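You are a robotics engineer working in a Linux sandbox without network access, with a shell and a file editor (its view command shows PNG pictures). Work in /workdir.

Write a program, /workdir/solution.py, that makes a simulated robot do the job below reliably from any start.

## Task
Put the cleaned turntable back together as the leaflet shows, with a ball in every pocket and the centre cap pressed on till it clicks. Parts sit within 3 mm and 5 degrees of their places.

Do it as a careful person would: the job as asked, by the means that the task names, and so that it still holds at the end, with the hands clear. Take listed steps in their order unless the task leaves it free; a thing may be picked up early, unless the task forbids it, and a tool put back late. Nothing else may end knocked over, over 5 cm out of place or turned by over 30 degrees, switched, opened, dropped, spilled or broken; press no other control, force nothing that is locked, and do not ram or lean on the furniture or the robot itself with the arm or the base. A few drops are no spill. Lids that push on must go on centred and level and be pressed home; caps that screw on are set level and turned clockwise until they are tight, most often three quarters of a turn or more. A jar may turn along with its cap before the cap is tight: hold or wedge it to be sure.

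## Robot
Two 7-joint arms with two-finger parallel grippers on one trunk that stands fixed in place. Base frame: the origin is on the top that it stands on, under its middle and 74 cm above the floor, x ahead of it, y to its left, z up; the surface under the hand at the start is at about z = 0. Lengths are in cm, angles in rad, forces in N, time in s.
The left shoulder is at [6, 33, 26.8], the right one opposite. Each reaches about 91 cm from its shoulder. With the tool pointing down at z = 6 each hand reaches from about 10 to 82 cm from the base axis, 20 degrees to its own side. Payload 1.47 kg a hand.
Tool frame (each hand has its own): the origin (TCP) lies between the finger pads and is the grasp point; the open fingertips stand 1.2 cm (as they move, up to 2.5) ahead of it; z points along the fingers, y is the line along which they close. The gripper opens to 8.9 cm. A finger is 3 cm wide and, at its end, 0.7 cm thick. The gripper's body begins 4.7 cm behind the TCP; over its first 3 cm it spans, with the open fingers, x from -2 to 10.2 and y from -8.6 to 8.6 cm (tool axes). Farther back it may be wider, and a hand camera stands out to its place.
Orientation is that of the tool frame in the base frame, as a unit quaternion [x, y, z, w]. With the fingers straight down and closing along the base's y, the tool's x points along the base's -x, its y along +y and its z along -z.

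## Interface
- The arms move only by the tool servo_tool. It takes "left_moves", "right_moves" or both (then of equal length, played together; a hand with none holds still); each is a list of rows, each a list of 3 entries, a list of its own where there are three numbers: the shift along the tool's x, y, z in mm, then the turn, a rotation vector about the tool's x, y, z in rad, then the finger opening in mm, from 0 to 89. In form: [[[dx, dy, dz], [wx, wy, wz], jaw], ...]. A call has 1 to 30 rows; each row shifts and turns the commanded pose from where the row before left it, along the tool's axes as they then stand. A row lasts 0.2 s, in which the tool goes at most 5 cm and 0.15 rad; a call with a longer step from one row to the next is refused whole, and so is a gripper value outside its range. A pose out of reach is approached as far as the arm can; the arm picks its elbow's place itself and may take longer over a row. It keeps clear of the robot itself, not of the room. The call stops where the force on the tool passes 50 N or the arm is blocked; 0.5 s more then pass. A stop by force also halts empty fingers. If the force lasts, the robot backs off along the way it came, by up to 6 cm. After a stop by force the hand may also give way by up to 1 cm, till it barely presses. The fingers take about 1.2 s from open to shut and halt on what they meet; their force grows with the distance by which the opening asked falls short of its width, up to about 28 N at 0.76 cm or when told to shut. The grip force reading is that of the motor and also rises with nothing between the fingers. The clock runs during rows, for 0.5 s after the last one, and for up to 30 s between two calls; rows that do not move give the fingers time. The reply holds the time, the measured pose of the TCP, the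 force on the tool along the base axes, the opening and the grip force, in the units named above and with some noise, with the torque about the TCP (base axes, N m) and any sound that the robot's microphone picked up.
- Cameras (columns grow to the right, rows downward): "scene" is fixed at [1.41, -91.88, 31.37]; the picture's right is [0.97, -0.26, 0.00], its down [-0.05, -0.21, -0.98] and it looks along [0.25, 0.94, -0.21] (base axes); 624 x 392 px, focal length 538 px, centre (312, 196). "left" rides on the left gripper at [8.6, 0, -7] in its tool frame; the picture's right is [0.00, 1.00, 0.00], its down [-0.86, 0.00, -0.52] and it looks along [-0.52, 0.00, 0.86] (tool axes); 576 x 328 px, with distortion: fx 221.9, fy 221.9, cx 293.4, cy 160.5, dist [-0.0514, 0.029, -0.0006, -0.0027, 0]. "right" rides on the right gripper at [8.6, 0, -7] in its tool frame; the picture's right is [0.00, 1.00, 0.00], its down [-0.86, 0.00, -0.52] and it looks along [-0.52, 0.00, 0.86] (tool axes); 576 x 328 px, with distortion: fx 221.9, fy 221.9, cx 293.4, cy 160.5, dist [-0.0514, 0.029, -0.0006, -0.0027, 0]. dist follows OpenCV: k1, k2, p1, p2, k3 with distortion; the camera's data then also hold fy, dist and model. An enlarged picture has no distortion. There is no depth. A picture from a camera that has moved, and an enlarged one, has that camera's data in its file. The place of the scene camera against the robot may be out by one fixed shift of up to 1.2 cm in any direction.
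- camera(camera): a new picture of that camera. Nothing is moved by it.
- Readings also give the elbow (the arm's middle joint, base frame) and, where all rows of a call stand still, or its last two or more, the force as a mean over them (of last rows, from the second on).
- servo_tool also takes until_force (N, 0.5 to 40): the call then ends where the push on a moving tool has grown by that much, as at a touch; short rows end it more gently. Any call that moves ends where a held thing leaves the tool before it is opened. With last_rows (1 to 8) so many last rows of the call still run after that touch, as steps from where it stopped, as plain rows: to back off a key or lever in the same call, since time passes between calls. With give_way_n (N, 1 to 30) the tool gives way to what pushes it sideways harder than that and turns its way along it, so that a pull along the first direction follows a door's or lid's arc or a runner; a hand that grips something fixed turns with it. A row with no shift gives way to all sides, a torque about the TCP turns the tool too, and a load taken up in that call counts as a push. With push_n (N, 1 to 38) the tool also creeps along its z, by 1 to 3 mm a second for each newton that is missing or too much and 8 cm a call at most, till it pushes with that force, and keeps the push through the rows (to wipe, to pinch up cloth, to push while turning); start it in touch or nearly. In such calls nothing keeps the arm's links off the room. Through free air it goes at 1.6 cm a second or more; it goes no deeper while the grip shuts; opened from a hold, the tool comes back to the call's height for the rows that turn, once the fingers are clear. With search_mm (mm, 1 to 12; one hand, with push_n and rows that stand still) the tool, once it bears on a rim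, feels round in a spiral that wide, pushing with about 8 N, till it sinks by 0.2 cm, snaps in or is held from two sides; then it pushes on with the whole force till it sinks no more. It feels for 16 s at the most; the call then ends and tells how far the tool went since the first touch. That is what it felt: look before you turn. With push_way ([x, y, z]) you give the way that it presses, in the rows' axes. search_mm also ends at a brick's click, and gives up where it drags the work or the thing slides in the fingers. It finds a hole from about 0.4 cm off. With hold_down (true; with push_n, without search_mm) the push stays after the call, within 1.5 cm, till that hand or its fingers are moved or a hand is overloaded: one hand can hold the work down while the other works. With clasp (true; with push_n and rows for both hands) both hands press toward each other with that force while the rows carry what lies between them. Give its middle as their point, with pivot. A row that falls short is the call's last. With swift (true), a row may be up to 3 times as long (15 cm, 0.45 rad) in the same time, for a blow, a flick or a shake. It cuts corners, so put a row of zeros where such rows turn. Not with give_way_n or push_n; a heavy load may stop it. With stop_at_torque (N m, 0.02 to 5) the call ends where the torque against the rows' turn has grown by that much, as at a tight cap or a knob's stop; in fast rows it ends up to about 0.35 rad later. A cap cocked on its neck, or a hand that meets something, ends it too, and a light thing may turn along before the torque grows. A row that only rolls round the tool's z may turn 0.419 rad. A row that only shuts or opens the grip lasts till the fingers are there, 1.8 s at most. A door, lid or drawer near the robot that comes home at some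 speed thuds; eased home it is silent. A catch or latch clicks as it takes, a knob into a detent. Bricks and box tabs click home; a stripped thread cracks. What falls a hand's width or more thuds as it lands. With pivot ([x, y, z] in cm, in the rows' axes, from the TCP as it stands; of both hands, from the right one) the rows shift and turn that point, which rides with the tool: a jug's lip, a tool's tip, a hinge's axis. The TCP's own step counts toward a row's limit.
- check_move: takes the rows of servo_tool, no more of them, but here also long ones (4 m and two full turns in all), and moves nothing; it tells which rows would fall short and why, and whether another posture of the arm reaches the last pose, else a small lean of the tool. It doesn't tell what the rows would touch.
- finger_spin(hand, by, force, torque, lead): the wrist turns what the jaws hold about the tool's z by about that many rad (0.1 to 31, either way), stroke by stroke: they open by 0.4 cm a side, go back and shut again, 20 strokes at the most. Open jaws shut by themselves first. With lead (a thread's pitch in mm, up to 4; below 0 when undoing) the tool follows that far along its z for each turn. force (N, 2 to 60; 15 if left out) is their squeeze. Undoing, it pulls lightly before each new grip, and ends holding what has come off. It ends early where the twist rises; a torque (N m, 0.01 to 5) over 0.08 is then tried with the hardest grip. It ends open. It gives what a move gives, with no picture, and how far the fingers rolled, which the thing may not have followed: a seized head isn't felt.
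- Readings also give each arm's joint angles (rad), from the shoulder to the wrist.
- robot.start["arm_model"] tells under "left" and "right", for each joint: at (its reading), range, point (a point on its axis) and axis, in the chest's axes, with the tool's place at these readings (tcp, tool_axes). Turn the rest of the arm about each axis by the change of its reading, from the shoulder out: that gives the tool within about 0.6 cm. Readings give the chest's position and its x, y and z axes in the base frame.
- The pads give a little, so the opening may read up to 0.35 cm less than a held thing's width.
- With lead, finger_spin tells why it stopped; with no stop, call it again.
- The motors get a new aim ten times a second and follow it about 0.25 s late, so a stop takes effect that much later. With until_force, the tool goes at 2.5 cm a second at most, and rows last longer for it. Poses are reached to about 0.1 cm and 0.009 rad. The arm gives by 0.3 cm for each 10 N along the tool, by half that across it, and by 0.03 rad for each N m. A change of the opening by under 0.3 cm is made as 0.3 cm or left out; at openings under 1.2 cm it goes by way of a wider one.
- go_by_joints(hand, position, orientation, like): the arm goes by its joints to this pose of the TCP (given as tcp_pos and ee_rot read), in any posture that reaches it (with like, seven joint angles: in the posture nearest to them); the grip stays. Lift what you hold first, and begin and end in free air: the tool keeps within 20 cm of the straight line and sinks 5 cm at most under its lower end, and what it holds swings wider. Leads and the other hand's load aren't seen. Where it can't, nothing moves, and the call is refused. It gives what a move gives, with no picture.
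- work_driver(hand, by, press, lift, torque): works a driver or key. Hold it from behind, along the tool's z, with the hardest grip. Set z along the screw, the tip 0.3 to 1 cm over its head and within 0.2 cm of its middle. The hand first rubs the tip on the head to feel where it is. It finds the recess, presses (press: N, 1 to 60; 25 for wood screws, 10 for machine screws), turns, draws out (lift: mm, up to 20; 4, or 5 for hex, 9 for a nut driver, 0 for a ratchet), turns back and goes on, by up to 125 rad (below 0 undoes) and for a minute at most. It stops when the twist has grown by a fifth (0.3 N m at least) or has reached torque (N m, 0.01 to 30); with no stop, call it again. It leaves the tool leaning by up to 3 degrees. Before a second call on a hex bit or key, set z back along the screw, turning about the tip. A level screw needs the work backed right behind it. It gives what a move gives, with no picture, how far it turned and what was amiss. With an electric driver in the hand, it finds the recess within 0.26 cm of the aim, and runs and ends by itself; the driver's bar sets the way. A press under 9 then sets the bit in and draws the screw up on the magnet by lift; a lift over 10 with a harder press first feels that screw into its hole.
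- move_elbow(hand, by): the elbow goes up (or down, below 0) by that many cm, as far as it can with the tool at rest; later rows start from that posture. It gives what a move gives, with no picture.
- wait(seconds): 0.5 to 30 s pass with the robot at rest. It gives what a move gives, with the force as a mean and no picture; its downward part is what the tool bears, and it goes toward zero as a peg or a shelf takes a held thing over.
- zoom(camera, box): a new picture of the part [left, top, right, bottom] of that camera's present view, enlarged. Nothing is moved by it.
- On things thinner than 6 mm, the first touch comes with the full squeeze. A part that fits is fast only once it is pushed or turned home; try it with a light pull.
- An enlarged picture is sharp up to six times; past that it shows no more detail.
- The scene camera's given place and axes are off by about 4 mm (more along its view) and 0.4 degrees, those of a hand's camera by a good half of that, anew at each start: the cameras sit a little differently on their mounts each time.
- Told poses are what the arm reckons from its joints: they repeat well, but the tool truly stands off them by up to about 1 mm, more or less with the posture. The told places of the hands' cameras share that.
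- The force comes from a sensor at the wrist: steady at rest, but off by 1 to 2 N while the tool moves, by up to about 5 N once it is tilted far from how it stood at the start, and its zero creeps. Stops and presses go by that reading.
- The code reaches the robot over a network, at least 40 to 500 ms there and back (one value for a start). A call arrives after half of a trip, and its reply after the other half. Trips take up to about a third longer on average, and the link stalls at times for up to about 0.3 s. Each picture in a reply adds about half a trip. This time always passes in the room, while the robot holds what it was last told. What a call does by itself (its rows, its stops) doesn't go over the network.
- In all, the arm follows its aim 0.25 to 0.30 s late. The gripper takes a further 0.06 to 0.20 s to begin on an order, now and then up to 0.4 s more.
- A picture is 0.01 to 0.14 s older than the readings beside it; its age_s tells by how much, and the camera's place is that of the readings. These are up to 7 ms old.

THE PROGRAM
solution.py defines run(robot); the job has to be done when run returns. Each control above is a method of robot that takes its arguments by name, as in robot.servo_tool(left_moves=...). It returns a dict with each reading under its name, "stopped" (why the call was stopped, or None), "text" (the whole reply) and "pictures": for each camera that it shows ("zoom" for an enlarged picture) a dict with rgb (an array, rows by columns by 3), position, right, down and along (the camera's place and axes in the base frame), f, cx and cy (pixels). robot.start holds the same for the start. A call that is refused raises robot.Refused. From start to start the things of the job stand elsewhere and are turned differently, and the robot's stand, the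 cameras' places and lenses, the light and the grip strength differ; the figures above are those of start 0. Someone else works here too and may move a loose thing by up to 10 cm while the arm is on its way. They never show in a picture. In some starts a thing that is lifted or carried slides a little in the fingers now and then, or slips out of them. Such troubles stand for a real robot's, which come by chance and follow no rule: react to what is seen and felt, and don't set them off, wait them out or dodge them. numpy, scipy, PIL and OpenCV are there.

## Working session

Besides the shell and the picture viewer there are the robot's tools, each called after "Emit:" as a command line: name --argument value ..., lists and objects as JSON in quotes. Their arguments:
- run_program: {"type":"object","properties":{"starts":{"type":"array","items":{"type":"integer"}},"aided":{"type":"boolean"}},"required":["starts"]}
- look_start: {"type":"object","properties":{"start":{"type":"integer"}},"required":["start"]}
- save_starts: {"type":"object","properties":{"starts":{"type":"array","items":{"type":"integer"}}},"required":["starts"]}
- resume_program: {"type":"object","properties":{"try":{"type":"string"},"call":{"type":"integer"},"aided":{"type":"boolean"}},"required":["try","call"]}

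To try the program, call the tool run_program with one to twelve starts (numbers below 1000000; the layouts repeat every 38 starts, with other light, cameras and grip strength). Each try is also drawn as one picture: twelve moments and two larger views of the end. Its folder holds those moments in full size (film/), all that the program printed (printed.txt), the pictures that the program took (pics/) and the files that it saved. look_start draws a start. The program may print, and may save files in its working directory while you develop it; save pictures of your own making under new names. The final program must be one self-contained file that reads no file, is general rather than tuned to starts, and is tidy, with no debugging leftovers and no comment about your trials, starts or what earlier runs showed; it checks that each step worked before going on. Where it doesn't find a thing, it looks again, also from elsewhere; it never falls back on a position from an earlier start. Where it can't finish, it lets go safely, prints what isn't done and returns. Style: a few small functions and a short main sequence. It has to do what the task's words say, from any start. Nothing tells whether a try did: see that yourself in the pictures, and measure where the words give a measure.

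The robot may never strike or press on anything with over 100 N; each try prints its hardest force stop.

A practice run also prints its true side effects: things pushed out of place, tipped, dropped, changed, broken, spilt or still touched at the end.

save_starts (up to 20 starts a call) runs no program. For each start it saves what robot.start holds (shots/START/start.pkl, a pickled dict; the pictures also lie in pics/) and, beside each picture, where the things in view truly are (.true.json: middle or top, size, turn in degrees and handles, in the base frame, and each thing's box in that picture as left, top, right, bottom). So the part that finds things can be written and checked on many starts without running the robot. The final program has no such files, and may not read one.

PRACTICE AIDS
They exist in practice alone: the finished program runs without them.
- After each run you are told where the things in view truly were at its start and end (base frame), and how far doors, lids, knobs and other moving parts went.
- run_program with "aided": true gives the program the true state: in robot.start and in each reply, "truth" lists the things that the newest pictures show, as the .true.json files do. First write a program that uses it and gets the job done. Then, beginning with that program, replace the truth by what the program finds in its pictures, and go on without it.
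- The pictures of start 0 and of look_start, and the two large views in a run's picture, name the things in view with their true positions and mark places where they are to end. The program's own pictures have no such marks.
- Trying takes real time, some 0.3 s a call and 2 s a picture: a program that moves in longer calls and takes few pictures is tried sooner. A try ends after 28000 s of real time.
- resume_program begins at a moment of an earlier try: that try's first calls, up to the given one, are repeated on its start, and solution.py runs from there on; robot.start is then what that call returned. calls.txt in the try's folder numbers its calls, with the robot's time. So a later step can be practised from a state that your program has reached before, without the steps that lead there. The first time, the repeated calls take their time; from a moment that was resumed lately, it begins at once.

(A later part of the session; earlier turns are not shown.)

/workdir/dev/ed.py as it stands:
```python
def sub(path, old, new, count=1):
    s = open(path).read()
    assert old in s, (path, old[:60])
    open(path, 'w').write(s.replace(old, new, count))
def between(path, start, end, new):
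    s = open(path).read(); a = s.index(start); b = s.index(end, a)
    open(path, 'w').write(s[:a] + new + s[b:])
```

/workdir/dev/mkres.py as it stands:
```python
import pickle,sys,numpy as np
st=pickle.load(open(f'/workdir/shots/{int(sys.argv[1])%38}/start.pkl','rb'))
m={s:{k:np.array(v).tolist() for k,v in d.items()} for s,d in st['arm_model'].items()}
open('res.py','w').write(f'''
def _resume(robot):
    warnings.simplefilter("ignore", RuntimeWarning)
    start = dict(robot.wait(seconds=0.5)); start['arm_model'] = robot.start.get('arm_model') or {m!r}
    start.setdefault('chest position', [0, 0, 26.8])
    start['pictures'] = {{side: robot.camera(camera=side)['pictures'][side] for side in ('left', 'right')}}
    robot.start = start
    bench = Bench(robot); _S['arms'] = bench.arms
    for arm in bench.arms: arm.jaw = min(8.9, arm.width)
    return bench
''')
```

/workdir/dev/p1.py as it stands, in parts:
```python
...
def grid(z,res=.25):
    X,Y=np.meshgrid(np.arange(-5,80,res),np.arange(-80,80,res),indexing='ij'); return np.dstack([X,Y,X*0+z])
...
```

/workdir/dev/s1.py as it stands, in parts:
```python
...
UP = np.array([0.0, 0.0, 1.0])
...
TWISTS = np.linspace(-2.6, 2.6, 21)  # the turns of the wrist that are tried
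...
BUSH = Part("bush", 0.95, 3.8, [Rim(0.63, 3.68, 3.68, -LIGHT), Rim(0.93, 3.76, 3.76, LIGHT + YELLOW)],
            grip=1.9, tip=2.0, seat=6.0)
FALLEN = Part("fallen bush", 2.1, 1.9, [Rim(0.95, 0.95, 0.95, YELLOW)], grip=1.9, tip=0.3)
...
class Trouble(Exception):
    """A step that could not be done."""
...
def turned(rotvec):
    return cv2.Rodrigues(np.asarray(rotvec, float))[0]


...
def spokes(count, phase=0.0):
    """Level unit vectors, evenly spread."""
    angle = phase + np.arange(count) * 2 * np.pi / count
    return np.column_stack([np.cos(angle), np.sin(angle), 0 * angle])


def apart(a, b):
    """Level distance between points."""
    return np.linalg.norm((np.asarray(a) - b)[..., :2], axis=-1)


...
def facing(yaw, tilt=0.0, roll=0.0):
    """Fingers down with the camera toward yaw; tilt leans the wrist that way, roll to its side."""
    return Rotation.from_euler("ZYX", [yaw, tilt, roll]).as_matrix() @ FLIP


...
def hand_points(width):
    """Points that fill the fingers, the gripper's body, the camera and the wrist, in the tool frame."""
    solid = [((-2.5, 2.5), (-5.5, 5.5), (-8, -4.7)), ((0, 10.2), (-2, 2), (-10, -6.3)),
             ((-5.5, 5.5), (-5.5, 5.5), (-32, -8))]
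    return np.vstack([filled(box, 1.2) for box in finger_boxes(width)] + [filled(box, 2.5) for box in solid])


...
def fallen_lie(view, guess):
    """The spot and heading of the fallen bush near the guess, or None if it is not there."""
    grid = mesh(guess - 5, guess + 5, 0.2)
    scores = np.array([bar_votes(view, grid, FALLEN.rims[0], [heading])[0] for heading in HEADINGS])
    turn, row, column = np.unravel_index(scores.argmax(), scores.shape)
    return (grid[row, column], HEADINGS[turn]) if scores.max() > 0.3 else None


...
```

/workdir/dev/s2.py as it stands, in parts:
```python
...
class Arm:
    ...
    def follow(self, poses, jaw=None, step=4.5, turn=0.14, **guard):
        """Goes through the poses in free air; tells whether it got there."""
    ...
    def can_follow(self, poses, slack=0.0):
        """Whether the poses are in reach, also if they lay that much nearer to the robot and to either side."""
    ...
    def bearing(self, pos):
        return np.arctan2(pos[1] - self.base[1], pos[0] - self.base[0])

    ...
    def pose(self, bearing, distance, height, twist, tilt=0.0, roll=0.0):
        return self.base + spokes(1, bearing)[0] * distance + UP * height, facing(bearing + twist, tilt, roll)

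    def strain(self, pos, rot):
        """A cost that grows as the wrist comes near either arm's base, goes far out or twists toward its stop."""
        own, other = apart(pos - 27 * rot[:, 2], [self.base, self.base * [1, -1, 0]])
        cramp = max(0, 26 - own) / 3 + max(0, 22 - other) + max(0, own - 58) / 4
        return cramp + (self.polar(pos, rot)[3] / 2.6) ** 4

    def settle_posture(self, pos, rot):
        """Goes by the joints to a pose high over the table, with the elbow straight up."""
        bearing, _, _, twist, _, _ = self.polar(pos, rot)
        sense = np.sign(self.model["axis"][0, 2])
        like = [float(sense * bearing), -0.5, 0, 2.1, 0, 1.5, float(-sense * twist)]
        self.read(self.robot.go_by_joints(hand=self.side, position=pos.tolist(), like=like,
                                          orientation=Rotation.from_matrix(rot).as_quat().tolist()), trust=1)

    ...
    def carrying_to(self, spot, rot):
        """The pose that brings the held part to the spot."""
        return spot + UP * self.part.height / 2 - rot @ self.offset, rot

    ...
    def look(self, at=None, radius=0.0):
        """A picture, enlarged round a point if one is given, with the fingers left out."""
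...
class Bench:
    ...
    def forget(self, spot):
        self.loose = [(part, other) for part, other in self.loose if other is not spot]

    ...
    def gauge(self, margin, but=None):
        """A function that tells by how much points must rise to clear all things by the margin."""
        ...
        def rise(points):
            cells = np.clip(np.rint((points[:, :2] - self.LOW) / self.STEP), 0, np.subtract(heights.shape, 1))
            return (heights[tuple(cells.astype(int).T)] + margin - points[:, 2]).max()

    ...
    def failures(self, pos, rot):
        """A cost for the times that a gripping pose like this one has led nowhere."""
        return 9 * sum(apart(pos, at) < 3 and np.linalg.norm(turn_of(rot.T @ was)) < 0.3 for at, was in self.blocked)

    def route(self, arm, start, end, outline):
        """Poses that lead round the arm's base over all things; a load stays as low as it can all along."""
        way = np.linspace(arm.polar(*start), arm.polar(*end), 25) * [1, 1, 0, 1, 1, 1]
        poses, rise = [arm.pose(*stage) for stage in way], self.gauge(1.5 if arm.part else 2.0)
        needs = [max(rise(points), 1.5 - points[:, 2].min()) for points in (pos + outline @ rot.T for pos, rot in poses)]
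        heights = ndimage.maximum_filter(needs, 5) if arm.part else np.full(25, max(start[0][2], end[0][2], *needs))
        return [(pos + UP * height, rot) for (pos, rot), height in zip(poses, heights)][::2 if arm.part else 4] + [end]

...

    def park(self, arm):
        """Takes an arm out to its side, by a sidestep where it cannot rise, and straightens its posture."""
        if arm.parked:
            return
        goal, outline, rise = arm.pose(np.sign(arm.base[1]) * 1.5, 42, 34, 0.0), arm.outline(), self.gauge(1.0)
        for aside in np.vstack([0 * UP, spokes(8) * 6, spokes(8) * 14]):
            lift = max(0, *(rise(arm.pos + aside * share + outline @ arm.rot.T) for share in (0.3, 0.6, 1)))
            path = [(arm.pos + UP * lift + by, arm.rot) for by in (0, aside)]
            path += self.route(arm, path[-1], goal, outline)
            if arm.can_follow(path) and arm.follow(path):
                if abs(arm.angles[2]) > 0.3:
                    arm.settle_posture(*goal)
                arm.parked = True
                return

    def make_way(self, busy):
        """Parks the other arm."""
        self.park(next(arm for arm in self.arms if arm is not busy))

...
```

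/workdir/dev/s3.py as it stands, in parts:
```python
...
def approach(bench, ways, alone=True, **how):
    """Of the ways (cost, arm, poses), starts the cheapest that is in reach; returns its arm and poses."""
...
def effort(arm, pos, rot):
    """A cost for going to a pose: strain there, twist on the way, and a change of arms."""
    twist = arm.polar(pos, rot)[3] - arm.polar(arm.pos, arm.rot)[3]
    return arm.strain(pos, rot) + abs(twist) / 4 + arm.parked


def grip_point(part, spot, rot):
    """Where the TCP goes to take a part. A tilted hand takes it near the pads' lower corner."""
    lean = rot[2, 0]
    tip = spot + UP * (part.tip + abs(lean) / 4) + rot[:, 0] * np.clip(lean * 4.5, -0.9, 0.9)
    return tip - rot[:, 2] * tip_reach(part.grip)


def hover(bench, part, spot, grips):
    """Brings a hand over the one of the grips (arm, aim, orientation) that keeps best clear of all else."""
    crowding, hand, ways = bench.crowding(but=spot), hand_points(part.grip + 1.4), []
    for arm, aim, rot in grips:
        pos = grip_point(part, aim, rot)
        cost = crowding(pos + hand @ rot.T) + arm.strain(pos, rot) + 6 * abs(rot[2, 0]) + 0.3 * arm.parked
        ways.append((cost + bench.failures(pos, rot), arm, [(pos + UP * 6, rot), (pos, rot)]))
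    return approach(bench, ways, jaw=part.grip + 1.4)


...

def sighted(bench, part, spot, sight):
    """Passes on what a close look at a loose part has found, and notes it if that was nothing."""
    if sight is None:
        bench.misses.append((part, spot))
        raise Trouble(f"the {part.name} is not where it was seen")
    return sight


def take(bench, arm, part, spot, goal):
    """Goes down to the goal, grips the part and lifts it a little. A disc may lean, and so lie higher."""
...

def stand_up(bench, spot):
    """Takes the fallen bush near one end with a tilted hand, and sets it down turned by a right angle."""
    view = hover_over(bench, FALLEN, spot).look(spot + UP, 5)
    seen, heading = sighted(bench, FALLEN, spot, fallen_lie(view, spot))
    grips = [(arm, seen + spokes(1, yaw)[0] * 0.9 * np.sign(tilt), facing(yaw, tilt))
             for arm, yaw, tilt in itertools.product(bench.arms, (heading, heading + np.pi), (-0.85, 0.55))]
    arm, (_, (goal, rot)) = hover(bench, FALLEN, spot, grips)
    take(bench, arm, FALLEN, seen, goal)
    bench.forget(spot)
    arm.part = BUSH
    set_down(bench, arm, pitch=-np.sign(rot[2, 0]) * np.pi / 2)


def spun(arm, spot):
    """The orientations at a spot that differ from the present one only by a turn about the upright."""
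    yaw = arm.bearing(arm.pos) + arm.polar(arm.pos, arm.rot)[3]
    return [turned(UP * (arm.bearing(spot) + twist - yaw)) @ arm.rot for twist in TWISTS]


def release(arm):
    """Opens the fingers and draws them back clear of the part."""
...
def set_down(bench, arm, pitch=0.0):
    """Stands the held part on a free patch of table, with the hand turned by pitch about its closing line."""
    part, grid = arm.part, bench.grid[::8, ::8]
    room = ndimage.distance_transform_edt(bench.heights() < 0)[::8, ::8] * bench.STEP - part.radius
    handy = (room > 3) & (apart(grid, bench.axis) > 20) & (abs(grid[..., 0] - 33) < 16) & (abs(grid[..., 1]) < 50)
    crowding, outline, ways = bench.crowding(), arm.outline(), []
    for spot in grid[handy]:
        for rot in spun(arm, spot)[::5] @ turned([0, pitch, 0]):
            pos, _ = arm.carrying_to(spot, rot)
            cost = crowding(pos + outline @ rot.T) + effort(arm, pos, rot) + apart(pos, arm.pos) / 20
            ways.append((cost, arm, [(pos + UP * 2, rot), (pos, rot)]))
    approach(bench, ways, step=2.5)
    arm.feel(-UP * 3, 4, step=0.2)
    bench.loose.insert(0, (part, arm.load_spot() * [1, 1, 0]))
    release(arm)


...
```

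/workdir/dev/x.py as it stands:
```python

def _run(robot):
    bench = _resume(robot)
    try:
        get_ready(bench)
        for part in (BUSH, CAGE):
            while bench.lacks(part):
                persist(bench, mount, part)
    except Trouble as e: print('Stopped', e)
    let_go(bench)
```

```bash
cd /workdir; ls runs | tail -30; ls runs/032_start70; wc -l runs/032_start70/log.txt; cut -c1-220 runs/032_start70/log.txt | head -120
```

```text
026_start28
026_start33
026_start7
027_start28
028_start28
029_start39
029_start41
029_start42
029_start44
029_start46
029_start48
029_start49
029_start50
029_start51
029_start53
029_start54
029_start56
030_start58
031_start59
031_start61
031_start62
031_start63
031_start64
031_start65
031_start67
031_start68
031_start69
031_start70
031_start72
032_start70
calls.txt
film
film.png
log.txt
map1.jpg
map2.jpg
map3.jpg
map4.jpg
map5.jpg
map6.jpg
map7.jpg
pics
printed.txt
solution.py
survey1.pkl
survey2.pkl
survey3.pkl
survey4.pkl
survey5.pkl
survey6.pkl
survey7.pkl
v011_foot.jpg
v011_foot.pkl
v012_foot.jpg
v012_foot.pkl
v013_foot.jpg
v013_foot.pkl
v014_foot.jpg
v014_foot.pkl
v015_foot.jpg
v015_foot.pkl
v016_foot.jpg
v016_foot.pkl
v017_foot.jpg
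v017_foot.pkl
v018_foot.jpg
v018_foot.pkl
v019_foot.jpg
v019_foot.pkl
v020_foot.jpg
v020_foot.pkl
v021_fallen.jpg
v021_fallen.pkl
v030_fallen.jpg
v030_fallen.pkl
v039_fallen.jpg
v039_fallen.pkl
v048_fallen.jpg
v048_fallen.pkl
v057_fallen.jpg
v057_fallen.pkl
v058_bush.jpg
v058_bush.pkl
v059_foot.jpg
v059_foot.pkl
v060_spindle.jpg
v060_spindle.pkl
v061_cage.jpg
v061_cage.pkl
v070_cage.jpg
v070_cage.pkl
v079_cage.jpg
v079_cage.pkl
v080_foot.jpg
v080_foot.pkl
938 runs/032_start70/log.txt
1 t=304.3 r [28.94, -19.01, 35.11] F [-0.3, -0.9, 0.3] w 8.88 g 0.0 _resume  
2 camera left pic 1 _resume
3 camera right pic 2 _resume
4 t=307.1 l [8.96, 74.9, 35.94] F [0.2, -0.5, -0.1] w 8.88 g 0.0 shift<get_ready  
5 t=308.3 r [28.94, -19.03, 35.99] F [-0.1, -0.4, 0.3] w 8.88 g 0.0 shift<get_ready  
6 t=310.5 l [30.48, 53.59, 34.03] F [0.6, 0.0, -0.2] w 8.88 g 0.0 settle_posture<get_ready  
7 t=313.2 r [30.48, -53.65, 34.01] F [-0.3, -0.5, 0.3] w 8.88 g 0.1 settle_posture<get_ready  
9 t=318.0 r [8.91, -74.95, 34.01] F [-0.4, 0.0, 0.4] w 8.88 g 0.0 park<make_way<survey<get_ready  
10 t=319.7 r [8.94, -74.91, 33.96] F [0.2, -0.3, 0.0] w 8.88 g 0.0 settle_posture<park<make_way<survey<get_ready  
11 t=324.7 l [35.95, 44.99, 34.93] F [0.8, -0.2, 0.0] w 8.88 g 0.0 travel<survey<get_ready  
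12 camera left pic 3 survey<get_ready
13 t=331.8 l [35.97, 45.03, 34.97] F [0.6, -0.3, -0.2] w 8.88 g 0.1 travel<survey<get_ready  
14 camera left pic 4 survey<get_ready
15 t=336.4 l [35.98, 12.01, 34.89] F [0.5, 0.0, -0.4] w 8.88 g 0.0 travel<survey<get_ready  
16 camera left pic 5 survey<get_ready
17 t=343.5 l [36.02, 11.99, 34.94] F [0.4, -0.2, 0.0] w 8.88 g 0.0 travel<survey<get_ready  
18 camera left pic 6 survey<get_ready
20 t=351.6 l [8.89, 74.9, 34.05] F [0.5, -0.3, -0.1] w 8.88 g 0.0 park<make_way<survey<get_ready  
21 t=353.3 l [8.94, 74.91, 33.99] F [0.2, -0.7, -0.1] w 8.88 g 0.1 settle_posture<park<make_way<survey<get_ready  
22 t=359.5 r [36.05, -44.95, 35.12] F [-0.5, -0.4, -0.1] w 8.88 g 0.0 travel<survey<get_ready  
23 camera right pic 7 survey<get_ready
24 t=366.5 r [36.04, -44.95, 35.09] F [-0.6, -0.5, -0.3] w 8.88 g 0.0 travel<survey<get_ready  
25 camera right pic 8 survey<get_ready
26 t=371.1 r [36.03, -11.93, 35.08] F [-0.2, -0.3, -0.3] w 8.88 g 0.1 travel<survey<get_ready  
27 camera right pic 9 survey<get_ready
28 t=378.1 r [35.99, -11.95, 35.01] F [-0.7, -0.1, -0.1] w 8.88 g 0.0 travel<survey<get_ready  
29 camera right pic 10 survey<get_ready
   SURVEY [28.5 12.   0. ] [('cage', (26.25, -0.75)), ('platter', (39.25, 50.75)), ('race', (32.0, 23.75)), ('cap', (12.25, 16.75)), ('bush', (35.0, 3.0)), ('ball', (47.75, -17.0)), ('ball', (41.0, -29.5)), ('ball', (9.7
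30 t=391.8 r [28.64, 12.07, 25.06] F [-0.1, -0.3, -0.3] w 8.88 g 0.0 travel<calibrate<get_ready  
31 zoom right pic 11 calibrate<get_ready
   SEE foot [28.44 11.86  0.  ] off [-0.06 -0.14] dr=0.090 q=1.00 s=0.72 TRUE d=[0.16 0.14] z=0.0 tilt=0 z0 0.0
32 t=395.7 r [27.77, 8.12, 16.0] F [-0.4, 0.1, 0.2] w 8.88 g 0.0 travel<calibrate<get_ready  
33 zoom right pic 12 calibrate<get_ready
   SEE foot [28.43 11.96  0.  ] off [-0.07 -0.04] dr=0.110 q=1.00 s=0.63 TRUE d=[0.17 0.04] z=0.0 tilt=0 z0 0.0
34 t=400.3 r [28.57, 12.06, 16.09] F [-0.5, -0.2, 0.2] w 8.88 g 0.1 travel<calibrate<get_ready  
35 zoom right pic 13 calibrate<get_ready
   SEE foot [28.62 11.73  0.  ] off [ 0.12 -0.27] dr=0.116 q=0.97 s=0.64 TRUE d=[-0.02  0.27] z=0.0 tilt=0 z0 0.0
36 t=405.0 r [25.89, 9.05, 16.02] F [-0.4, -0.2, 0.0] w 8.88 g 0.1 travel<calibrate<get_ready  
37 zoom right pic 14 calibrate<get_ready
   SEE foot [28.87 11.9   0.  ] off [ 0.37 -0.1 ] dr=0.121 q=0.98 s=0.66 TRUE d=[-0.27  0.1 ] z=0.0 tilt=0 z0 0.0
38 t=408.7 r [28.54, 12.04, 25.02] F [-0.3, -0.3, -0.1] w 8.88 g 0.0 travel<calibrate<get_ready  
39 zoom right pic 15 calibrate<get_ready
   SEE foot [28.84 11.9   0.  ] off [ 0.34 -0.1 ] dr=0.080 q=0.99 s=0.67 TRUE d=[-0.24  0.1 ] z=0.0 tilt=0 z0 0.0
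   FIX [ 0.01 -0.12  0.27] [ 0.2  -0.24  0.03]
41 t=417.1 r [23.37, -71.77, 34.05] F [-0.7, -0.1, -0.1] w 8.88 g 0.1 park<make_way<calibrate<get_ready  
42 t=419.3 r [9.04, -74.92, 34.03] F [-0.5, 0.2, 0.1] w 8.88 g 0.0 park<make_way<calibrate<get_ready  
43 t=421.4 r [8.97, -74.89, 34.01] F [-0.5, -0.1, 0.2] w 8.88 g 0.1 settle_posture<park<make_way<calibrate<get_ready  
44 t=428.6 l [30.15, 13.85, 34.01] F [0.5, -0.3, -0.1] w 8.88 g 0.1 travel<calibrate<get_ready  
45 t=430.3 l [28.55, 12.06, 25.01] F [0.3, -0.4, 0.0] w 8.88 g 0.1 travel<calibrate<get_ready  
46 zoom left pic 16 calibrate<get_ready
   SEE foot [28.47 11.97  0.  ] off [-0.03 -0.03] dr=0.054 q=0.99 s=0.66 TRUE d=[0.13 0.03] z=0.0 tilt=0 z0 0.0
47 t=434.1 l [25.03, 13.83, 16.02] F [0.5, -0.5, 0.1] w 8.88 g 0.3 travel<calibrate<get_ready  
48 zoom left pic 17 calibrate<get_ready
   SEE foot [28.54 11.99  0.  ] off [ 0.04 -0.01] dr=0.079 q=1.00 s=0.66 TRUE d=[0.06 0.01] z=0.0 tilt=0 z0 0.0
49 t=438.8 l [28.52, 12.06, 15.95] F [0.6, -0.4, 0.0] w 8.88 g 0.1 travel<calibrate<get_ready  
50 zoom left pic 18 calibrate<get_ready
   SEE foot [28.6  11.84  0.  ] off [ 0.1  -0.16] dr=0.091 q=1.00 s=0.72 TRUE d=[0.   0.16] z=0.0 tilt=0 z0 0.0
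51 t=443.5 l [26.41, 15.46, 15.97] F [0.7, -0.3, 0.3] w 8.88 g 0.1 travel<calibrate<get_ready  
52 zoom left pic 19 calibrate<get_ready
   SEE foot [28.87 11.84  0.  ] off [ 0.37 -0.16] dr=0.078 q=0.97 s=0.64 TRUE d=[-0.27  0.16] z=0.0 tilt=0 z0 0.0
53 t=447.4 l [28.54, 11.97, 25.0] F [0.1, -0.1, -0.6] w 8.88 g 0.1 travel<calibrate<get_ready  
54 zoom left pic 20 calibrate<get_ready
   SEE foot [28.84 11.92  0.  ] off [ 0.34 -0.08] dr=0.068 q=0.98 s=0.69 TRUE d=[-0.24  0.08] z=0.0 tilt=0 z0 0.0
   FIX [-0.19  0.03  0.32] [-0.01  0.04  0.08]
   SURVEY [28.75 12.    0.  ] [('cage', (26.25, -0.5)), ('platter', (39.25, 50.5)), ('race', (32.0, 23.5)), ('cap', (12.25, 16.75)), ('bush', (35.25, 3.0)), ('ball', (47.25, -17.25)), ('ball', (40.75, -29.5)), ('ball', (
56 t=462.5 l [8.78, 74.88, 33.86] F [0.4, -0.2, 0.1] w 8.88 g 0.0 park<approach<approach<hover<hover_over<stand_up<mount  
59 t=470.8 l [35.46, 2.77, 13.14] F [0.8, -0.1, -0.1] w 3.52 g 0.1 go<approach<approach<hover<hover_over<stand_up<mount  
60 t=472.6 l [35.5, 2.78, 8.96] F [0.6, -0.1, 0.3] w 3.24 g 0.0 go<approach<approach<hover<hover_over<stand_up<mount  
   WAY left cost 2.8 best 2.8 polar [ 0.26 -0.2   0.  ] hover
61 zoom left pic 21 stand_up<mount
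   LIE (array([35.05,  3.  ,  0.  ]), np.float64(0.0)) TRUE d=[0.15 0.  ] z=-0.3 tilt=90 [88.0]
64 t=480.9 l [33.54, 3.04, 9.01] F [0.4, 0.0, 0.0] w 3.24 g 0.1 go<approach<approach<hover<stand_up<mount  
   WAY left cost 25.0 best 25.0 polar [-2.31  0.55  0.  ] hover
65 t=482.2 l [33.57, 2.98, 8.02] F [0.6, -0.1, 0.3] w 3.24 g 0.2 take<stand_up<mount  
66 t=485.8 l [33.69, 2.89, 4.1] F [0.8, -1.0, 0.9] w 3.2 g 0.0 feel<take<stand_up<mount stopped in row 13 (left hand): TOUCH 
   PRINT Once more, as the fingers do not get down round the fallen bush.
68 t=493.4 l [39.77, 55.98, 33.91] F [0.7, -0.3, -0.4] w 3.24 g 0.1 park<let_go  
69 t=497.5 l [8.92, 74.89, 33.95] F [0.0, -0.3, 0.1] w 3.24 g 0.1 park<let_go  
70 t=504.0 l [28.94, 52.01, 34.91] F [0.3, 0.4, 0.0] w 8.88 g 0.1 travel<survey  
71 camera left pic 22 survey
72 t=511.0 l [28.96, 52.04, 34.93] F [0.5, -0.4, 0.2] w 8.88 g 0.0 travel<survey  
73 camera left pic 23 survey
74 t=515.7 l [29.02, 19.05, 34.89] F [0.3, -0.2, -0.2] w 8.88 g 0.0 travel<survey  
75 camera left pic 24 survey
76 t=522.7 l [29.05, 19.05, 34.92] F [0.1, -0.1, 0.0] w 8.88 g 0.0 travel<survey  
77 camera left pic 25 survey
79 t=530.7 l [8.85, 74.9, 34.09] F [0.3, 0.2, 0.3] w 8.88 g 0.0 park<make_way<survey  
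80 t=532.5 l [8.99, 74.93, 34.03] F [0.5, -0.4, -0.1] w 8.88 g 0.0 settle_posture<park<make_way<survey  
81 t=538.7 r [29.0, -51.95, 34.92] F [-0.7, -0.3, 0.7] w 8.88 g 0.1 travel<survey  
82 camera right pic 26 survey
83 t=545.8 r [29.02, -51.93, 34.92] F [-0.3, 0.0, 0.2] w 8.88 g 0.0 travel<survey  
84 camera right pic 27 survey
85 t=550.4 r [28.89, -18.97, 34.86] F [-0.3, -0.5, 0.6] w 8.88 g 0.0 travel<survey  
86 camera right pic 28 survey
87 t=557.5 r [28.97, -19.06, 34.88] F [-0.2, -0.5, 0.6] w 8.88 g 0.0 travel<survey  
88 camera right pic 29 survey
   SURVEY [28.75 12.    0.  ] [('cage', (26.5, -0.75)), ('platter', (39.25, 50.5)), ('race', (32.25, 23.5)), ('cap', (12.25, 16.75)), ('bush', (35.25, 2.75)), ('ball', (40.75, -29.25)), ('ball', (47.5, -17.5)), ('ball', 
   TRUTH [('ball(10.2, -0.3, 0.8)', 0), ('ball(16.0, 0.9, 0.8)', 0), ('ball(18.0, -3.7, 0.8)', 0), ('ball(22.5, -6.9, 0.8)', 0), ('ball(34.6, -3.9, 0.8)', 110), ('ball(41.1, -29.1, 0.8)', 0), ('ball(45.0, -0.8, 0.8)', 87
91 t=573.2 r [35.56, 2.51, 8.89] F [-0.2, -0.4, 0.6] w 3.2 g 0.1 go<approach<approach<hover<hover_over<stand_up<mount  
   WAY right cost 3.4 best 3.4 polar [-1.29 -0.2  -0.  ] hover
92 zoom right pic 30 stand_up<mount
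   LIE (array([34.85,  2.95,  0.  ]), np.float64(0.0)) TRUE d=[0.35 0.05] z=-0.3 tilt=90 [88.0]
94 t=581.8 r [21.01, -72.13, 33.93] F [-0.3, -0.3, 0.4] w 3.2 g 0.0 park<approach<approach<hover<stand_up<mount  
95 t=583.7 r [8.89, -74.92, 33.94] F [0.3, -0.4, 0.6] w 3.2 g 0.0 park<approach<approach<hover<stand_up<mount  
98 t=591.8 r [36.19, 2.94, 17.42] F [-0.6, -0.3, 0.2] w 3.2 g 0.1 go<approach<approach<hover<stand_up<mount  
99 t=593.2 r [36.14, 2.97, 9.04] F [-0.6, 0.1, 0.1] w 3.2 g 0.0 go<approach<approach<hover<stand_up<mount  
   WAY right cost 25.6 best 25.6 polar [-0.87  0.55  0.  ] hover
100 t=594.5 r [36.2, 2.97, 8.05] F [-0.9, -0.1, 0.6] w 3.2 g 0.0 take<stand_up<mount  
101 t=597.7 r [36.31, 2.98, 4.87] F [-0.4, -0.2, 0.6] w 3.2 g 0.0 feel<take<stand_up<mount stopped in row 11 (right hand): TOUCH 
   PRINT Once more, as the fingers do not get down round the fallen bush.
103 t=605.3 r [21.06, -72.17, 33.86] F [-0.3, -0.3, 0.8] w 3.2 g 0.0 park<let_go  
104 t=607.3 r [8.83, -74.91, 33.89] F [-0.1, -0.6, 0.3] w 3.2 g 0.0 park<let_go  
105 t=613.6 l [41.01, 49.91, 34.92] F [0.3, 0.2, -0.5] w 8.88 g 0.0 travel<survey  
106 camera left pic 31 survey
107 t=620.6 l [40.98, 49.96, 34.99] F [0.3, -0.4, 0.3] w 8.88 g 0.1 travel<survey  
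108 camera left pic 32 survey
109 t=625.2 l [40.97, 16.97, 34.96] F [0.4, 0.1, 0.1] w 8.88 g 0.1 travel<survey  
110 camera left pic 33 survey
111 t=632.2 l [40.98, 16.94, 34.96] F [0.3, -0.1, -0.1] w 8.88 g 0.0 travel<survey  
112 camera left pic 34 survey
```

```bash
cd /workdir; grep -vE "survey|SURVEY|TRUTH|calibrate|park<|SEE foot" runs/032_start70/log.txt | sed -E 's/(<[a-z_]+){3,}//' | cut -c1-170 | awk 'NR>32' | awk '/ check /{c++; next} {if(c){print "   ...checks", c; c=0} print}' | head -110
```

```text
129 zoom left pic 39 stand_up<mount
   LIE (array([35.05,  3.  ,  0.  ]), np.float64(0.0)) TRUE d=[0.15 0.  ] z=-0.3 tilt=90 [88.0]
132 t=696.8 l [36.51, 2.92, 8.99] F [0.5, -0.3, -0.2] w 3.4 g 0.0 go  
   WAY left cost 28.7 best 28.7 polar [0.78 0.55 0.  ] hover
133 t=698.0 l [36.42, 2.95, 8.04] F [0.2, 0.1, -0.1] w 3.4 g 0.0 take<stand_up<mount  
134 t=701.3 l [36.44, 2.96, 4.45] F [0.4, -0.3, 0.2] w 3.4 g 0.2 feel stopped in row 12 (left hand): TOUCH 
   PRINT Once more, as the fingers do not get down round the fallen bush.
160 t=794.6 l [35.18, 2.9, 13.03] F [0.9, -0.3, -0.1] w 3.4 g 0.1 go  
161 t=795.8 l [35.18, 2.99, 8.75] F [0.4, 0.2, -0.2] w 3.4 g 0.2 go  
   WAY left cost 1.9 best 1.9 polar [-0.26  0.    0.  ] hover
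162 zoom left pic 48 stand_up<mount
   LIE (array([35.25,  3.  ,  0.  ]), np.float64(0.0)) TRUE d=[-0.05  0.  ] z=-0.3 tilt=90 [88.0]
165 t=801.6 l [32.96, 2.92, 8.86] F [0.0, 0.2, -0.3] w 3.4 g 0.1 go  
   WAY left cost 29.0 best 29.0 polar [ 0.84 -0.85  0.  ] hover
166 t=802.9 l [33.02, 2.94, 7.79] F [0.6, 0.2, -0.3] w 3.4 g 0.1 take<stand_up<mount  
167 t=805.7 l [33.16, 2.92, 5.1] F [0.5, -0.1, -0.1] w 3.4 g 0.0 feel stopped in row 9 (left hand): TOUCH 
   PRINT Once more, as the fingers do not get down round the fallen bush.
194 t=900.1 l [35.45, 2.82, 13.24] F [0.1, -0.1, -0.3] w 3.56 g 0.2 go  
195 t=901.9 l [35.45, 2.83, 9.03] F [0.6, -0.2, -0.1] w 3.28 g 0.0 go  
   WAY left cost 3.1 best 3.1 polar [ 0.26 -0.2   0.  ] hover
196 zoom left pic 57 stand_up<mount
   LIE (array([35.25,  3.  ,  0.  ]), np.float64(0.0)) TRUE d=[-0.05  0.  ] z=-0.3 tilt=90 [88.0]
202 t=921.8 l [36.54, 2.89, 13.18] F [0.6, 0.0, 0.0] w 3.28 g 0.1 go  
203 t=923.1 l [36.53, 2.92, 8.97] F [0.5, -0.1, 0.0] w 3.28 g 0.0 go  
   WAY left cost 33.3 best 33.3 polar [0.77 0.55 0.  ] hover
204 t=924.3 l [36.57, 2.89, 7.98] F [0.7, -0.6, 0.2] w 3.28 g 0.0 take<stand_up<mount  
205 t=928.3 l [36.65, 2.94, 3.23] F [0.4, -0.2, -0.3] w 3.28 g 0.0 feel stopped in row 13 (left hand): TOUCH 
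206 t=930.2 l [36.66, 2.93, 3.27] F [0.3, -0.2, -0.1] w 1.84 g 27.9 set_jaw  
207 t=931.6 l [36.65, 2.94, 4.77] F [0.6, -0.4, -0.8] w 1.84 g 27.8 go  
210 t=939.2 l [25.14, -22.83, 5.3] F [0.9, 0.0, -0.6] w 1.84 g 27.3 go  
   WAY left cost 1.6 best 1.6 polar [ 0.   -1.02 -0.  ] set_down
211 t=942.9 l [25.18, -22.9, 3.39] F [0.2, 0.3, 0.5] w 1.84 g 28.1 feel stopped in row 13 (left hand): TOUCH 
212 t=944.5 l [25.16, -22.79, 3.38] F [0.4, 0.1, 0.1] w 2.68 g 0.1 set_jaw  
213 t=946.0 l [24.79, -21.67, 4.16] F [0.9, -0.3, 0.0] w 2.68 g 0.0 shift  
   ...checks 304
523 t=1131.9 r [25.56, -25.28, 10.66] F [-0.8, -0.3, 0.8] w 3.2 g 0.1 go  
   WAY right cost 1.5 best 1.2 polar [0.  0.2 0. ] hover
524 zoom right pic 58 pick<put_on<mount
   SEE bush [ 25.99 -25.19   0.  ] off [ 0.06 -0.1 ] dr=0.002 q=0.79 s=0.74 TRUE d=[0.01 0.09] z=0.0 tilt=0 z0 0.0
525 t=1133.9 r [25.65, -25.36, 9.61] F [-0.6, -0.1, 0.5] w 3.2 g 0.1 take  
526 t=1137.6 r [25.65, -25.32, 4.56] F [-0.6, -0.2, 0.6] w 3.2 g 0.0 feel  
527 t=1139.2 r [25.69, -25.3, 4.59] F [-0.5, -0.4, 0.7] w 1.84 g 28.2 set_jaw  
528 t=1140.7 r [25.69, -25.32, 6.12] F [-0.6, 0.2, -0.3] w 1.84 g 27.6 go  
531 t=1148.4 r [26.74, 8.15, 17.29] F [-0.3, -0.1, 0.3] w 1.84 g 28.1 go  
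   WAY right cost 0.0 best 0.0 polar [-0.   0.2 -0. ] put_on
532 zoom right pic 59 find_axis<put_on<mount
   HELD bush true-est in tool axes [ 0.07 -0.01 -0.01] tilt 1 lean -0.2
533 t=1151.2 r [28.48, 11.66, 16.47] F [-0.5, -0.4, 0.5] w 1.84 g 28.1 slide_on<put_on<mount  
534 t=1158.2 r [28.46, 11.67, 10.53] F [-1.6, -1.0, 4.5] w 1.84 g 27.8 feel  
535 t=1160.3 r [28.47, 11.67, 10.52] F [-0.5, 0.0, 0.7] w 2.68 g 0.0 set_jaw  
536 t=1161.8 r [28.65, 11.84, 11.84] F [-0.6, -0.3, 0.7] w 2.68 g 0.1 shift  
   ...checks 35
578 t=1203.7 r [29.89, 5.77, 33.68] F [-0.2, -0.6, 1.0] w 6.16 g 0.1 go  
579 t=1205.9 r [27.0, 8.31, 17.73] F [-0.6, -0.4, 1.3] w 6.88 g 0.1 go  
   WAY right cost 0.0 best 0.0 polar [0. 0. 0.] inspect
580 zoom right pic 60 check_seat<mount
   SEE spindle [28.63 11.89  0.  ] off [-0.   -0.03] dr=0.002 q=0.87 s=0.72 TRUE d=[-0.03  0.11] z=0.0 tilt=0 z0 0.0
   ...checks 71
657 t=1265.8 r [26.23, -0.61, 13.01] F [-0.6, -0.2, 1.2] w 4.36 g 0.1 go  
658 t=1267.1 r [26.33, -0.65, 8.84] F [-1.0, -0.5, 1.0] w 4.36 g 0.2 go  
   WAY right cost 1.0 best 0.0 polar [-2.6  0.   0. ] hover
659 zoom right pic 61 pick<put_on<mount
   SEE cage [26.48 -0.31  0.  ] off [0.23 0.19] dr=0.220 q=0.66 s=0.33 TRUE d=[-0.08 -0.29] z=-0.2 tilt=5 z0 0.0
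660 t=1269.1 r [26.5, -0.32, 7.94] F [-0.8, -0.6, 0.9] w 4.36 g 0.1 take  
661 t=1272.9 r [26.56, -0.35, 3.59] F [0.0, -1.2, 2.3] w 3.68 g 0.3 feel stopped in row 13 (right hand): TOUCH 
662 t=1274.5 r [26.52, -0.36, 3.63] F [0.1, -1.0, 3.8] w 2.76 g 28.0 set_jaw  
663 t=1276.1 r [26.53, -0.35, 5.03] F [-0.6, -0.6, 0.4] w 2.76 g 28.1 go  
   PRINT Once more, as the cage has to be laid flat first.
   ...checks 17
683 t=1293.5 r [34.02, -37.13, 5.15] F [-0.6, -0.7, 0.4] w 2.76 g 28.0 go  
   WAY right cost 2.3 best 2.3 polar [-1.3 -0.  -0. ] set_down
684 t=1297.0 r [34.04, -37.09, 3.16] F [-0.4, -0.6, 0.3] w 2.72 g 27.6 feel<set_down<let_go stopped in row 13 (right hand): TOUCH 
685 t=1298.4 r [34.04, -37.09, 3.16] F [-0.4, -0.7, 1.2] w 3.64 g 0.1 set_jaw  
686 t=1299.9 r [33.99, -37.08, 4.66] F [-1.0, -0.5, 0.5] w 3.64 g 0.1 shift  
   ...checks 34
744 t=1394.7 r [34.29, -37.67, 9.3] F [-0.3, -0.8, 1.0] w 4.36 g 0.1 go  
   WAY right cost 0.0 best 0.0 polar [0. 0. 0.] hover
745 zoom right pic 70 pick<put_on<mount
   SEE cage [ 34.01 -37.66   0.  ] off [-0.24  0.09] dr=0.050 q=1.00 s=0.66 TRUE d=[0.09 0.06] z=0.0 tilt=0 z0 0.0
746 t=1396.7 r [34.03, -37.56, 8.24] F [-0.6, -0.9, 0.8] w 4.36 g 0.0 take  
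747 t=1401.1 r [34.01, -37.65, 3.18] F [-0.8, -0.5, 1.0] w 4.36 g 0.1 feel  
748 t=1403.0 r [34.02, -37.65, 3.18] F [-0.8, -0.5, 1.3] w 2.8 g 28.1 set_jaw  
749 t=1404.5 r [34.02, -37.64, 4.63] F [-0.5, -0.8, 0.6] w 2.8 g 28.3 go  
   ...checks 42
   PRINT Once more, as there is no way for a hand to get where it is needed.
   ...checks 17
811 t=1442.1 r [34.0, -37.01, 5.25] F [-0.8, -1.0, 0.5] w 2.8 g 28.1 go  
   WAY right cost 0.0 best 0.0 polar [0. 0. 0.] set_down
812 t=1445.8 r [34.03, -37.0, 3.18] F [-0.3, -1.4, 1.2] w 2.8 g 28.3 feel<set_down<let_go stopped in row 13 (right hand): TOUCH 
813 t=1447.2 r [34.03, -37.0, 3.17] F [-0.4, -1.4, 1.0] w 3.6 g 0.0 set_jaw  
814 t=1448.6 r [33.97, -36.99, 4.66] F [-0.7, -1.1, 1.0] w 3.6 g 0.0 shift  
   ...checks 34
869 t=1531.4 r [34.22, -37.05, 9.08] F [-0.6, -1.6, 1.2] w 4.12 g 0.1 go  
   WAY right cost 0.0 best 0.0 polar [-0.52  0.    0.  ] hover
870 zoom right pic 79 pick<put_on<mount
   SEE cage [ 34.1  -37.01   0.  ] off [-0.15 -0.01] dr=0.039 q=1.00 s=0.67 TRUE d=[0.1  0.01] z=0.0 tilt=0 z0 0.0
871 t=1533.4 r [34.11, -37.03, 8.05] F [-0.6, -1.4, 1.4] w 4.12 g 0.1 take  
872 t=1537.0 r [34.18, -37.07, 3.11] F [-0.8, -1.0, 1.2] w 4.12 g 0.0 feel  
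873 t=1538.9 r [34.16, -37.08, 3.1] F [-0.8, -1.0, 1.6] w 2.8 g 28.2 set_jaw  
874 t=1540.3 r [34.12, -37.07, 4.59] F [-0.8, -1.2, 0.5] w 2.8 g 28.1 go  
877 t=1548.4 r [25.68, 9.81, 15.83] F [-0.4, -1.5, 0.8] w 2.8 g 27.1 go  
   WAY right cost 0.0 best 0.0 polar [-0.52  0.   -0.  ] put_on
878 zoom right pic 80 find_axis<put_on<mount
   HELD cage true-est in tool axes [ 0.02 -0.04 -0.02] tilt 0 lean -0.0
879 t=1551.2 r [28.82, 11.92, 15.08] F [-0.9, -1.3, 0.8] w 2.8 g 27.4 slide_on<put_on<mount  
880 t=1555.2 r [28.74, 11.99, 12.68] F [-0.6, -1.6, 1.6] w 2.8 g 28.3 feel stopped in row 15 (right hand): TOUCH 
881 t=1557.2 r [28.79, 11.89, 12.69] F [-0.6, -1.5, 1.3] w 3.6 g 0.1 set_jaw  
882 t=1558.6 r [28.8, 11.93, 14.2] F [-0.4, -1.6, 1.4] w 3.6 g 0.0 shift  
   ...checks 17
902 t=1571.6 r [28.66, 11.9, 15.35] F [-0.4, -1.3, 1.3] w 3.88 g 0.1 go  
```

View /workdir/runs/032_start70/film.png

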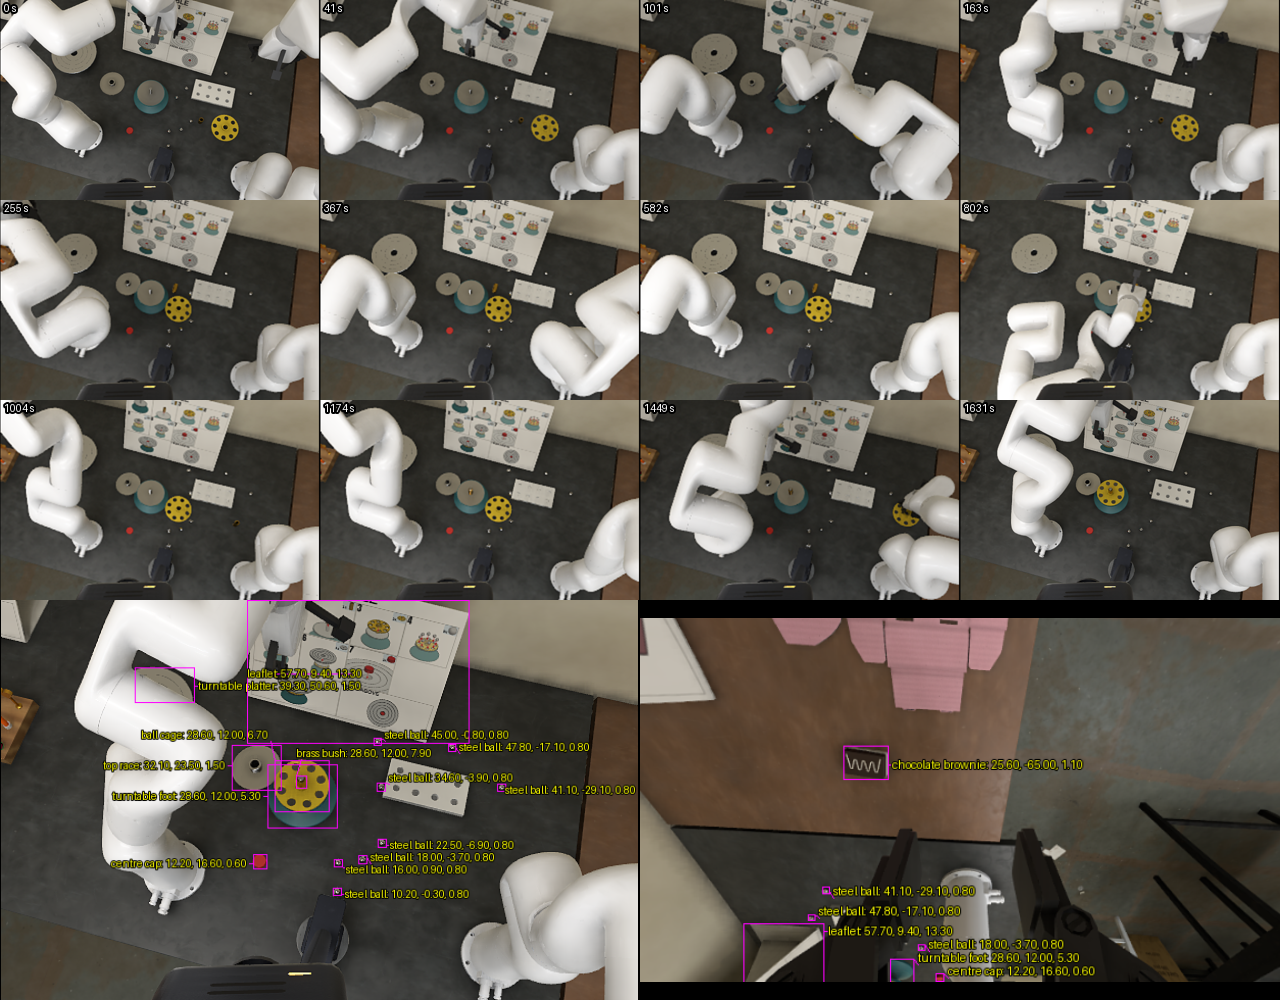

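```bash
cd /workdir; awk '$1>=207 && $1<=240' runs/032_start70/log.txt | grep -E "^[0-9]" | cut -c1-200; echo; grep -E "^[0-9]+ t=[0-9.]+ l " runs/032_start70/log.txt | awk '$1>213' | cut -c1-150 | head -30; grep -E "^21[3-5]\b" runs/032_start70/calls.txt | cut -c1-300
```

```text
207 t=931.6 l [36.65, 2.94, 4.77] F [0.6, -0.4, -0.8] w 1.84 g 27.8 go<take<stand_up<mount  
210 t=939.2 l [25.14, -22.83, 5.3] F [0.9, 0.0, -0.6] w 1.84 g 27.3 go<approach<approach<set_down<stand_up<mount  
211 t=942.9 l [25.18, -22.9, 3.39] F [0.2, 0.3, 0.5] w 1.84 g 28.1 feel<set_down<stand_up<mount stopped in row 13 (left hand): TOUCH 
212 t=944.5 l [25.16, -22.79, 3.38] F [0.4, 0.1, 0.1] w 2.68 g 0.1 set_jaw<release<set_down<stand_up<mount  
213 t=946.0 l [24.79, -21.67, 4.16] F [0.9, -0.3, 0.0] w 2.68 g 0.0 shift<release<set_down<stand_up<mount  
215 t=954.0 l [49.16, 51.33, 33.93] F [0.0, -0.4, 0.0] w 2.68 g 0.1 park<approach<approach<hover<hover_over<pick<put_on<mount  
216 t=956.2 l [34.82, 66.76, 33.98] F [1.0, -0.3, -0.4] w 2.68 g 0.0 park<approach<approach<hover<hover_over<pick<put_on<mount  
217 check l (row 2: joint 1 at its end (1 is at the shoulder); short by 
218 check l (row 2: joint 1 at its end (1 is at the shoulder); short by 
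219 check l (row 2: joint 1 at its end (1 is at the shoulder); short by 
220 check l (row 2: joint 1 at its end (1 is at the shoulder); short by 
221 check l (row 4: joint 1 at its end (1 is at the shoulder); short by 
222 check l (row 5: joint 1 at its end (1 is at the shoulder); short by 
223 check l (row 5: joint 1 at its end (1 is at the shoulder); short by 
224 check l (row 5: joint 1 at its end (1 is at the shoulder); short by 
225 check l (row 2: joint 1 at its end (1 is at the shoulder); short by 
226 check l (row 2: joint 1 at its end (1 is at the shoulder); short by 
227 check l (row 2: joint 1 at its end (1 is at the shoulder); short by 
228 check l (row 2: joint 1 at its end (1 is at the shoulder); short by 
229 check l (row 5: joint 1 at its end (1 is at the shoulder); short by 
230 check l (row 7: joint 1 at its end (1 is at the shoulder); short by 
231 check l (row 7: joint 1 at its end (1 is at the shoulder); short by 
232 check l (row 5: joint 1 at its end (1 is at the shoulder); short by 
233 check l (row 1: joint 1 at its end (1 is at the shoulder); short by 
234 check l (row 4: joint 1 at its end (1 is at the shoulder); short by 
235 check l (row 2: joint 1 at its end (1 is at the shoulder); short by 
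236 check l (row 2: joint 1 at its end (1 is at the shoulder); short by 
237 check l (row 2: joint 1 at its end (1 is at the shoulder); short by 
238 check l (row 2: joint 1 at its end (1 is at the shoulder); short by 
239 check l (row 4: joint 1 at its end (1 is at the shoulder); short by 
240 check l (row 5: joint 1 at its end (1 is at the shoulder); short by 

215 t=954.0 l [49.16, 51.33, 33.93] F [0.0, -0.4, 0.0] w 2.68 g 0.1 park<approach<approach<hover<hover_over<pick<put_on<mount  
216 t=956.2 l [34.82, 66.76, 33.98] F [1.0, -0.3, -0.4] w 2.68 g 0.0 park<approach<approach<hover<hover_over<pick<put_on<mount  
689 t=1311.5 l [29.08, 52.03, 35.07] F [0.6, 0.0, 0.0] w 8.88 g 0.1 travel<survey  
691 t=1318.3 l [28.9, 51.99, 34.88] F [0.9, -0.1, 0.0] w 8.88 g 0.1 travel<survey  
693 t=1320.5 l [29.0, 51.6, 34.8] F [0.6, 0.2, 0.0] w 8.88 g 0.1 travel<survey  
695 t=1327.6 l [29.07, 18.97, 34.82] F [0.7, 0.2, -0.1] w 8.88 g 0.0 travel<survey  
817 t=1458.9 l [40.94, 50.01, 35.07] F [0.7, 0.0, 0.1] w 8.88 g 0.1 travel<survey  
819 t=1464.9 l [40.85, 49.97, 35.02] F [0.9, -0.1, 0.3] w 8.88 g 0.1 travel<survey  
821 t=1467.2 l [40.7, 48.15, 34.88] F [0.4, 0.1, 0.1] w 8.88 g 0.0 travel<survey  
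823 t=1474.2 l [40.93, 17.03, 35.01] F [0.7, 0.0, -0.2] w 8.88 g 0.0 travel<survey  
213 605.3 s servo_tool
214 607.3 s servo_tool
215 613.6 s servo_tool
```

```bash
cd /workdir/dev; cp s1.py s1_v4.py; cp s2.py s2_v4.py; cp s3.py s3_v4.py; cat > e1.py <<'EOF'
from ed import *
between('s2.py', '    def park(self, arm):', '    def make_way', '''    def rise(self, arm, height):
        """Takes a hand up to a height, by a sidestep where it cannot go straight up; tells whether it got there."""
        outline, needs = arm.outline() @ arm.rot.T, self.gauge(1.0)
        for aside in np.vstack([0 * UP, spokes(8) * 6, spokes(8) * 14]):
            lift = max(0, *(needs(arm.pos + aside * share + outline) for share in (0.3, 0.6, 1)))
            steps = UP * lift, UP * lift + aside, UP * max(lift, height - arm.pos[2]) + aside
            path = [(arm.pos + by, arm.rot) for by in steps]
            if arm.can_follow(path) and arm.follow(path):
                return True
        return False

    def park(self, arm):
        """Takes an arm out to its side and straightens its posture."""
        goal = arm.pose(np.sign(arm.base[1]) * 1.5, 42, 34, 0.0)
        if not arm.parked and self.rise(arm, 34):
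            path = self.route(arm, (arm.pos, arm.rot), goal, arm.outline())
            if not (arm.can_follow(path) and arm.follow(path)) or abs(arm.angles[2]) > 0.3:
                arm.settle_posture(*goal)
            arm.parked = True

''')
between('s3.py', 'def hover(bench', 'def sighted', '''def grip_ways(bench, part, spot, grips):
    """Ways down to the grips (arm, aim, orientation), the cheaper the better they keep clear of all else."""
    crowding, hand = bench.crowding(but=spot), hand_points(part.grip + 1.4)
    for arm, aim, rot in grips:
        pos = grip_point(part, aim, rot)
        cost = crowding(pos + hand @ rot.T) + arm.strain(pos, rot) + 6 * abs(rot[2, 0]) + 0.3 * arm.parked
        yield cost + bench.failures(pos, rot), arm, [(pos + UP * 6, rot), (pos, rot)]


def hover_over(bench, part, spot):
    """Brings the best placed hand over a loose part; returns its arm."""
    choices = itertools.product(bench.arms, TWISTS, (0, 0.2, -0.2, 0.4, -0.4, -0.6, -0.8))
    grips = [(arm, spot, facing(arm.bearing(spot) + twist, tilt)) for arm, twist, tilt in choices]
    return approach(bench, grip_ways(bench, part, spot, grips), jaw=part.grip + 1.4)[0]


''')
between('s3.py', 'def stand_up', 'def spun', '''def stand_up(bench, spot):
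    """Takes the fallen bush near one end with a tilted hand, and sets it down turned by a right angle."""
    view = hover_over(bench, FALLEN, spot).look(spot + UP, 5)
    seen, heading = sighted(bench, FALLEN, spot, fallen_lie(view, spot))
    ways = []
    for tilts, along, extra in (((-0.85, 0.55), 0.9, 0), ((0, 0.2, -0.2, 0.4, -0.4), 0, 8)):
        grips = [(arm, seen + spokes(1, yaw)[0] * along * np.sign(tilt), facing(yaw, tilt))
                 for arm, yaw, tilt in itertools.product(bench.arms, (heading, heading + np.pi), tilts)]
        ways += [(cost + extra, arm, poses) for cost, arm, poses in grip_ways(bench, FALLEN, spot, grips)]
    arm, (_, (goal, rot)) = approach(bench, ways, jaw=FALLEN.grip + 1.4)
    take(bench, arm, FALLEN, seen, goal)
    bench.forget(spot)
    if abs(rot[2, 0]) < 0.45:
        raise Trouble("the fallen bush has to be laid where there is more room first")
    arm.part = BUSH
    set_down(bench, arm, pitch=-np.sign(rot[2, 0]) * np.pi / 2)
    bench.park(arm)


''')
sub('s3.py', '''    for spot in grid[handy]:
        for rot in spun(arm, spot)[::5] @ turned([0, pitch, 0]):
            pos, _ = arm.carrying_to(spot, rot)
            cost = crowding(pos + outline @ rot.T) + effort(arm, pos, rot) + apart(pos, arm.pos) / 20
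''', '''    for spot, spare in zip(grid[handy], room[handy]):
        for rot in spun(arm, spot)[::5] @ turned([0, pitch, 0]):
            pos, _ = arm.carrying_to(spot, rot)
            cost = crowding(pos + outline @ rot.T) + effort(arm, pos, rot) + apart(pos, arm.pos) / 20 + 10 / spare
''')
EOF
python3 e1.py; python3 mkres.py 70; ./mk.sh res.py x.py
```

```text
1265 ../solution.py
```

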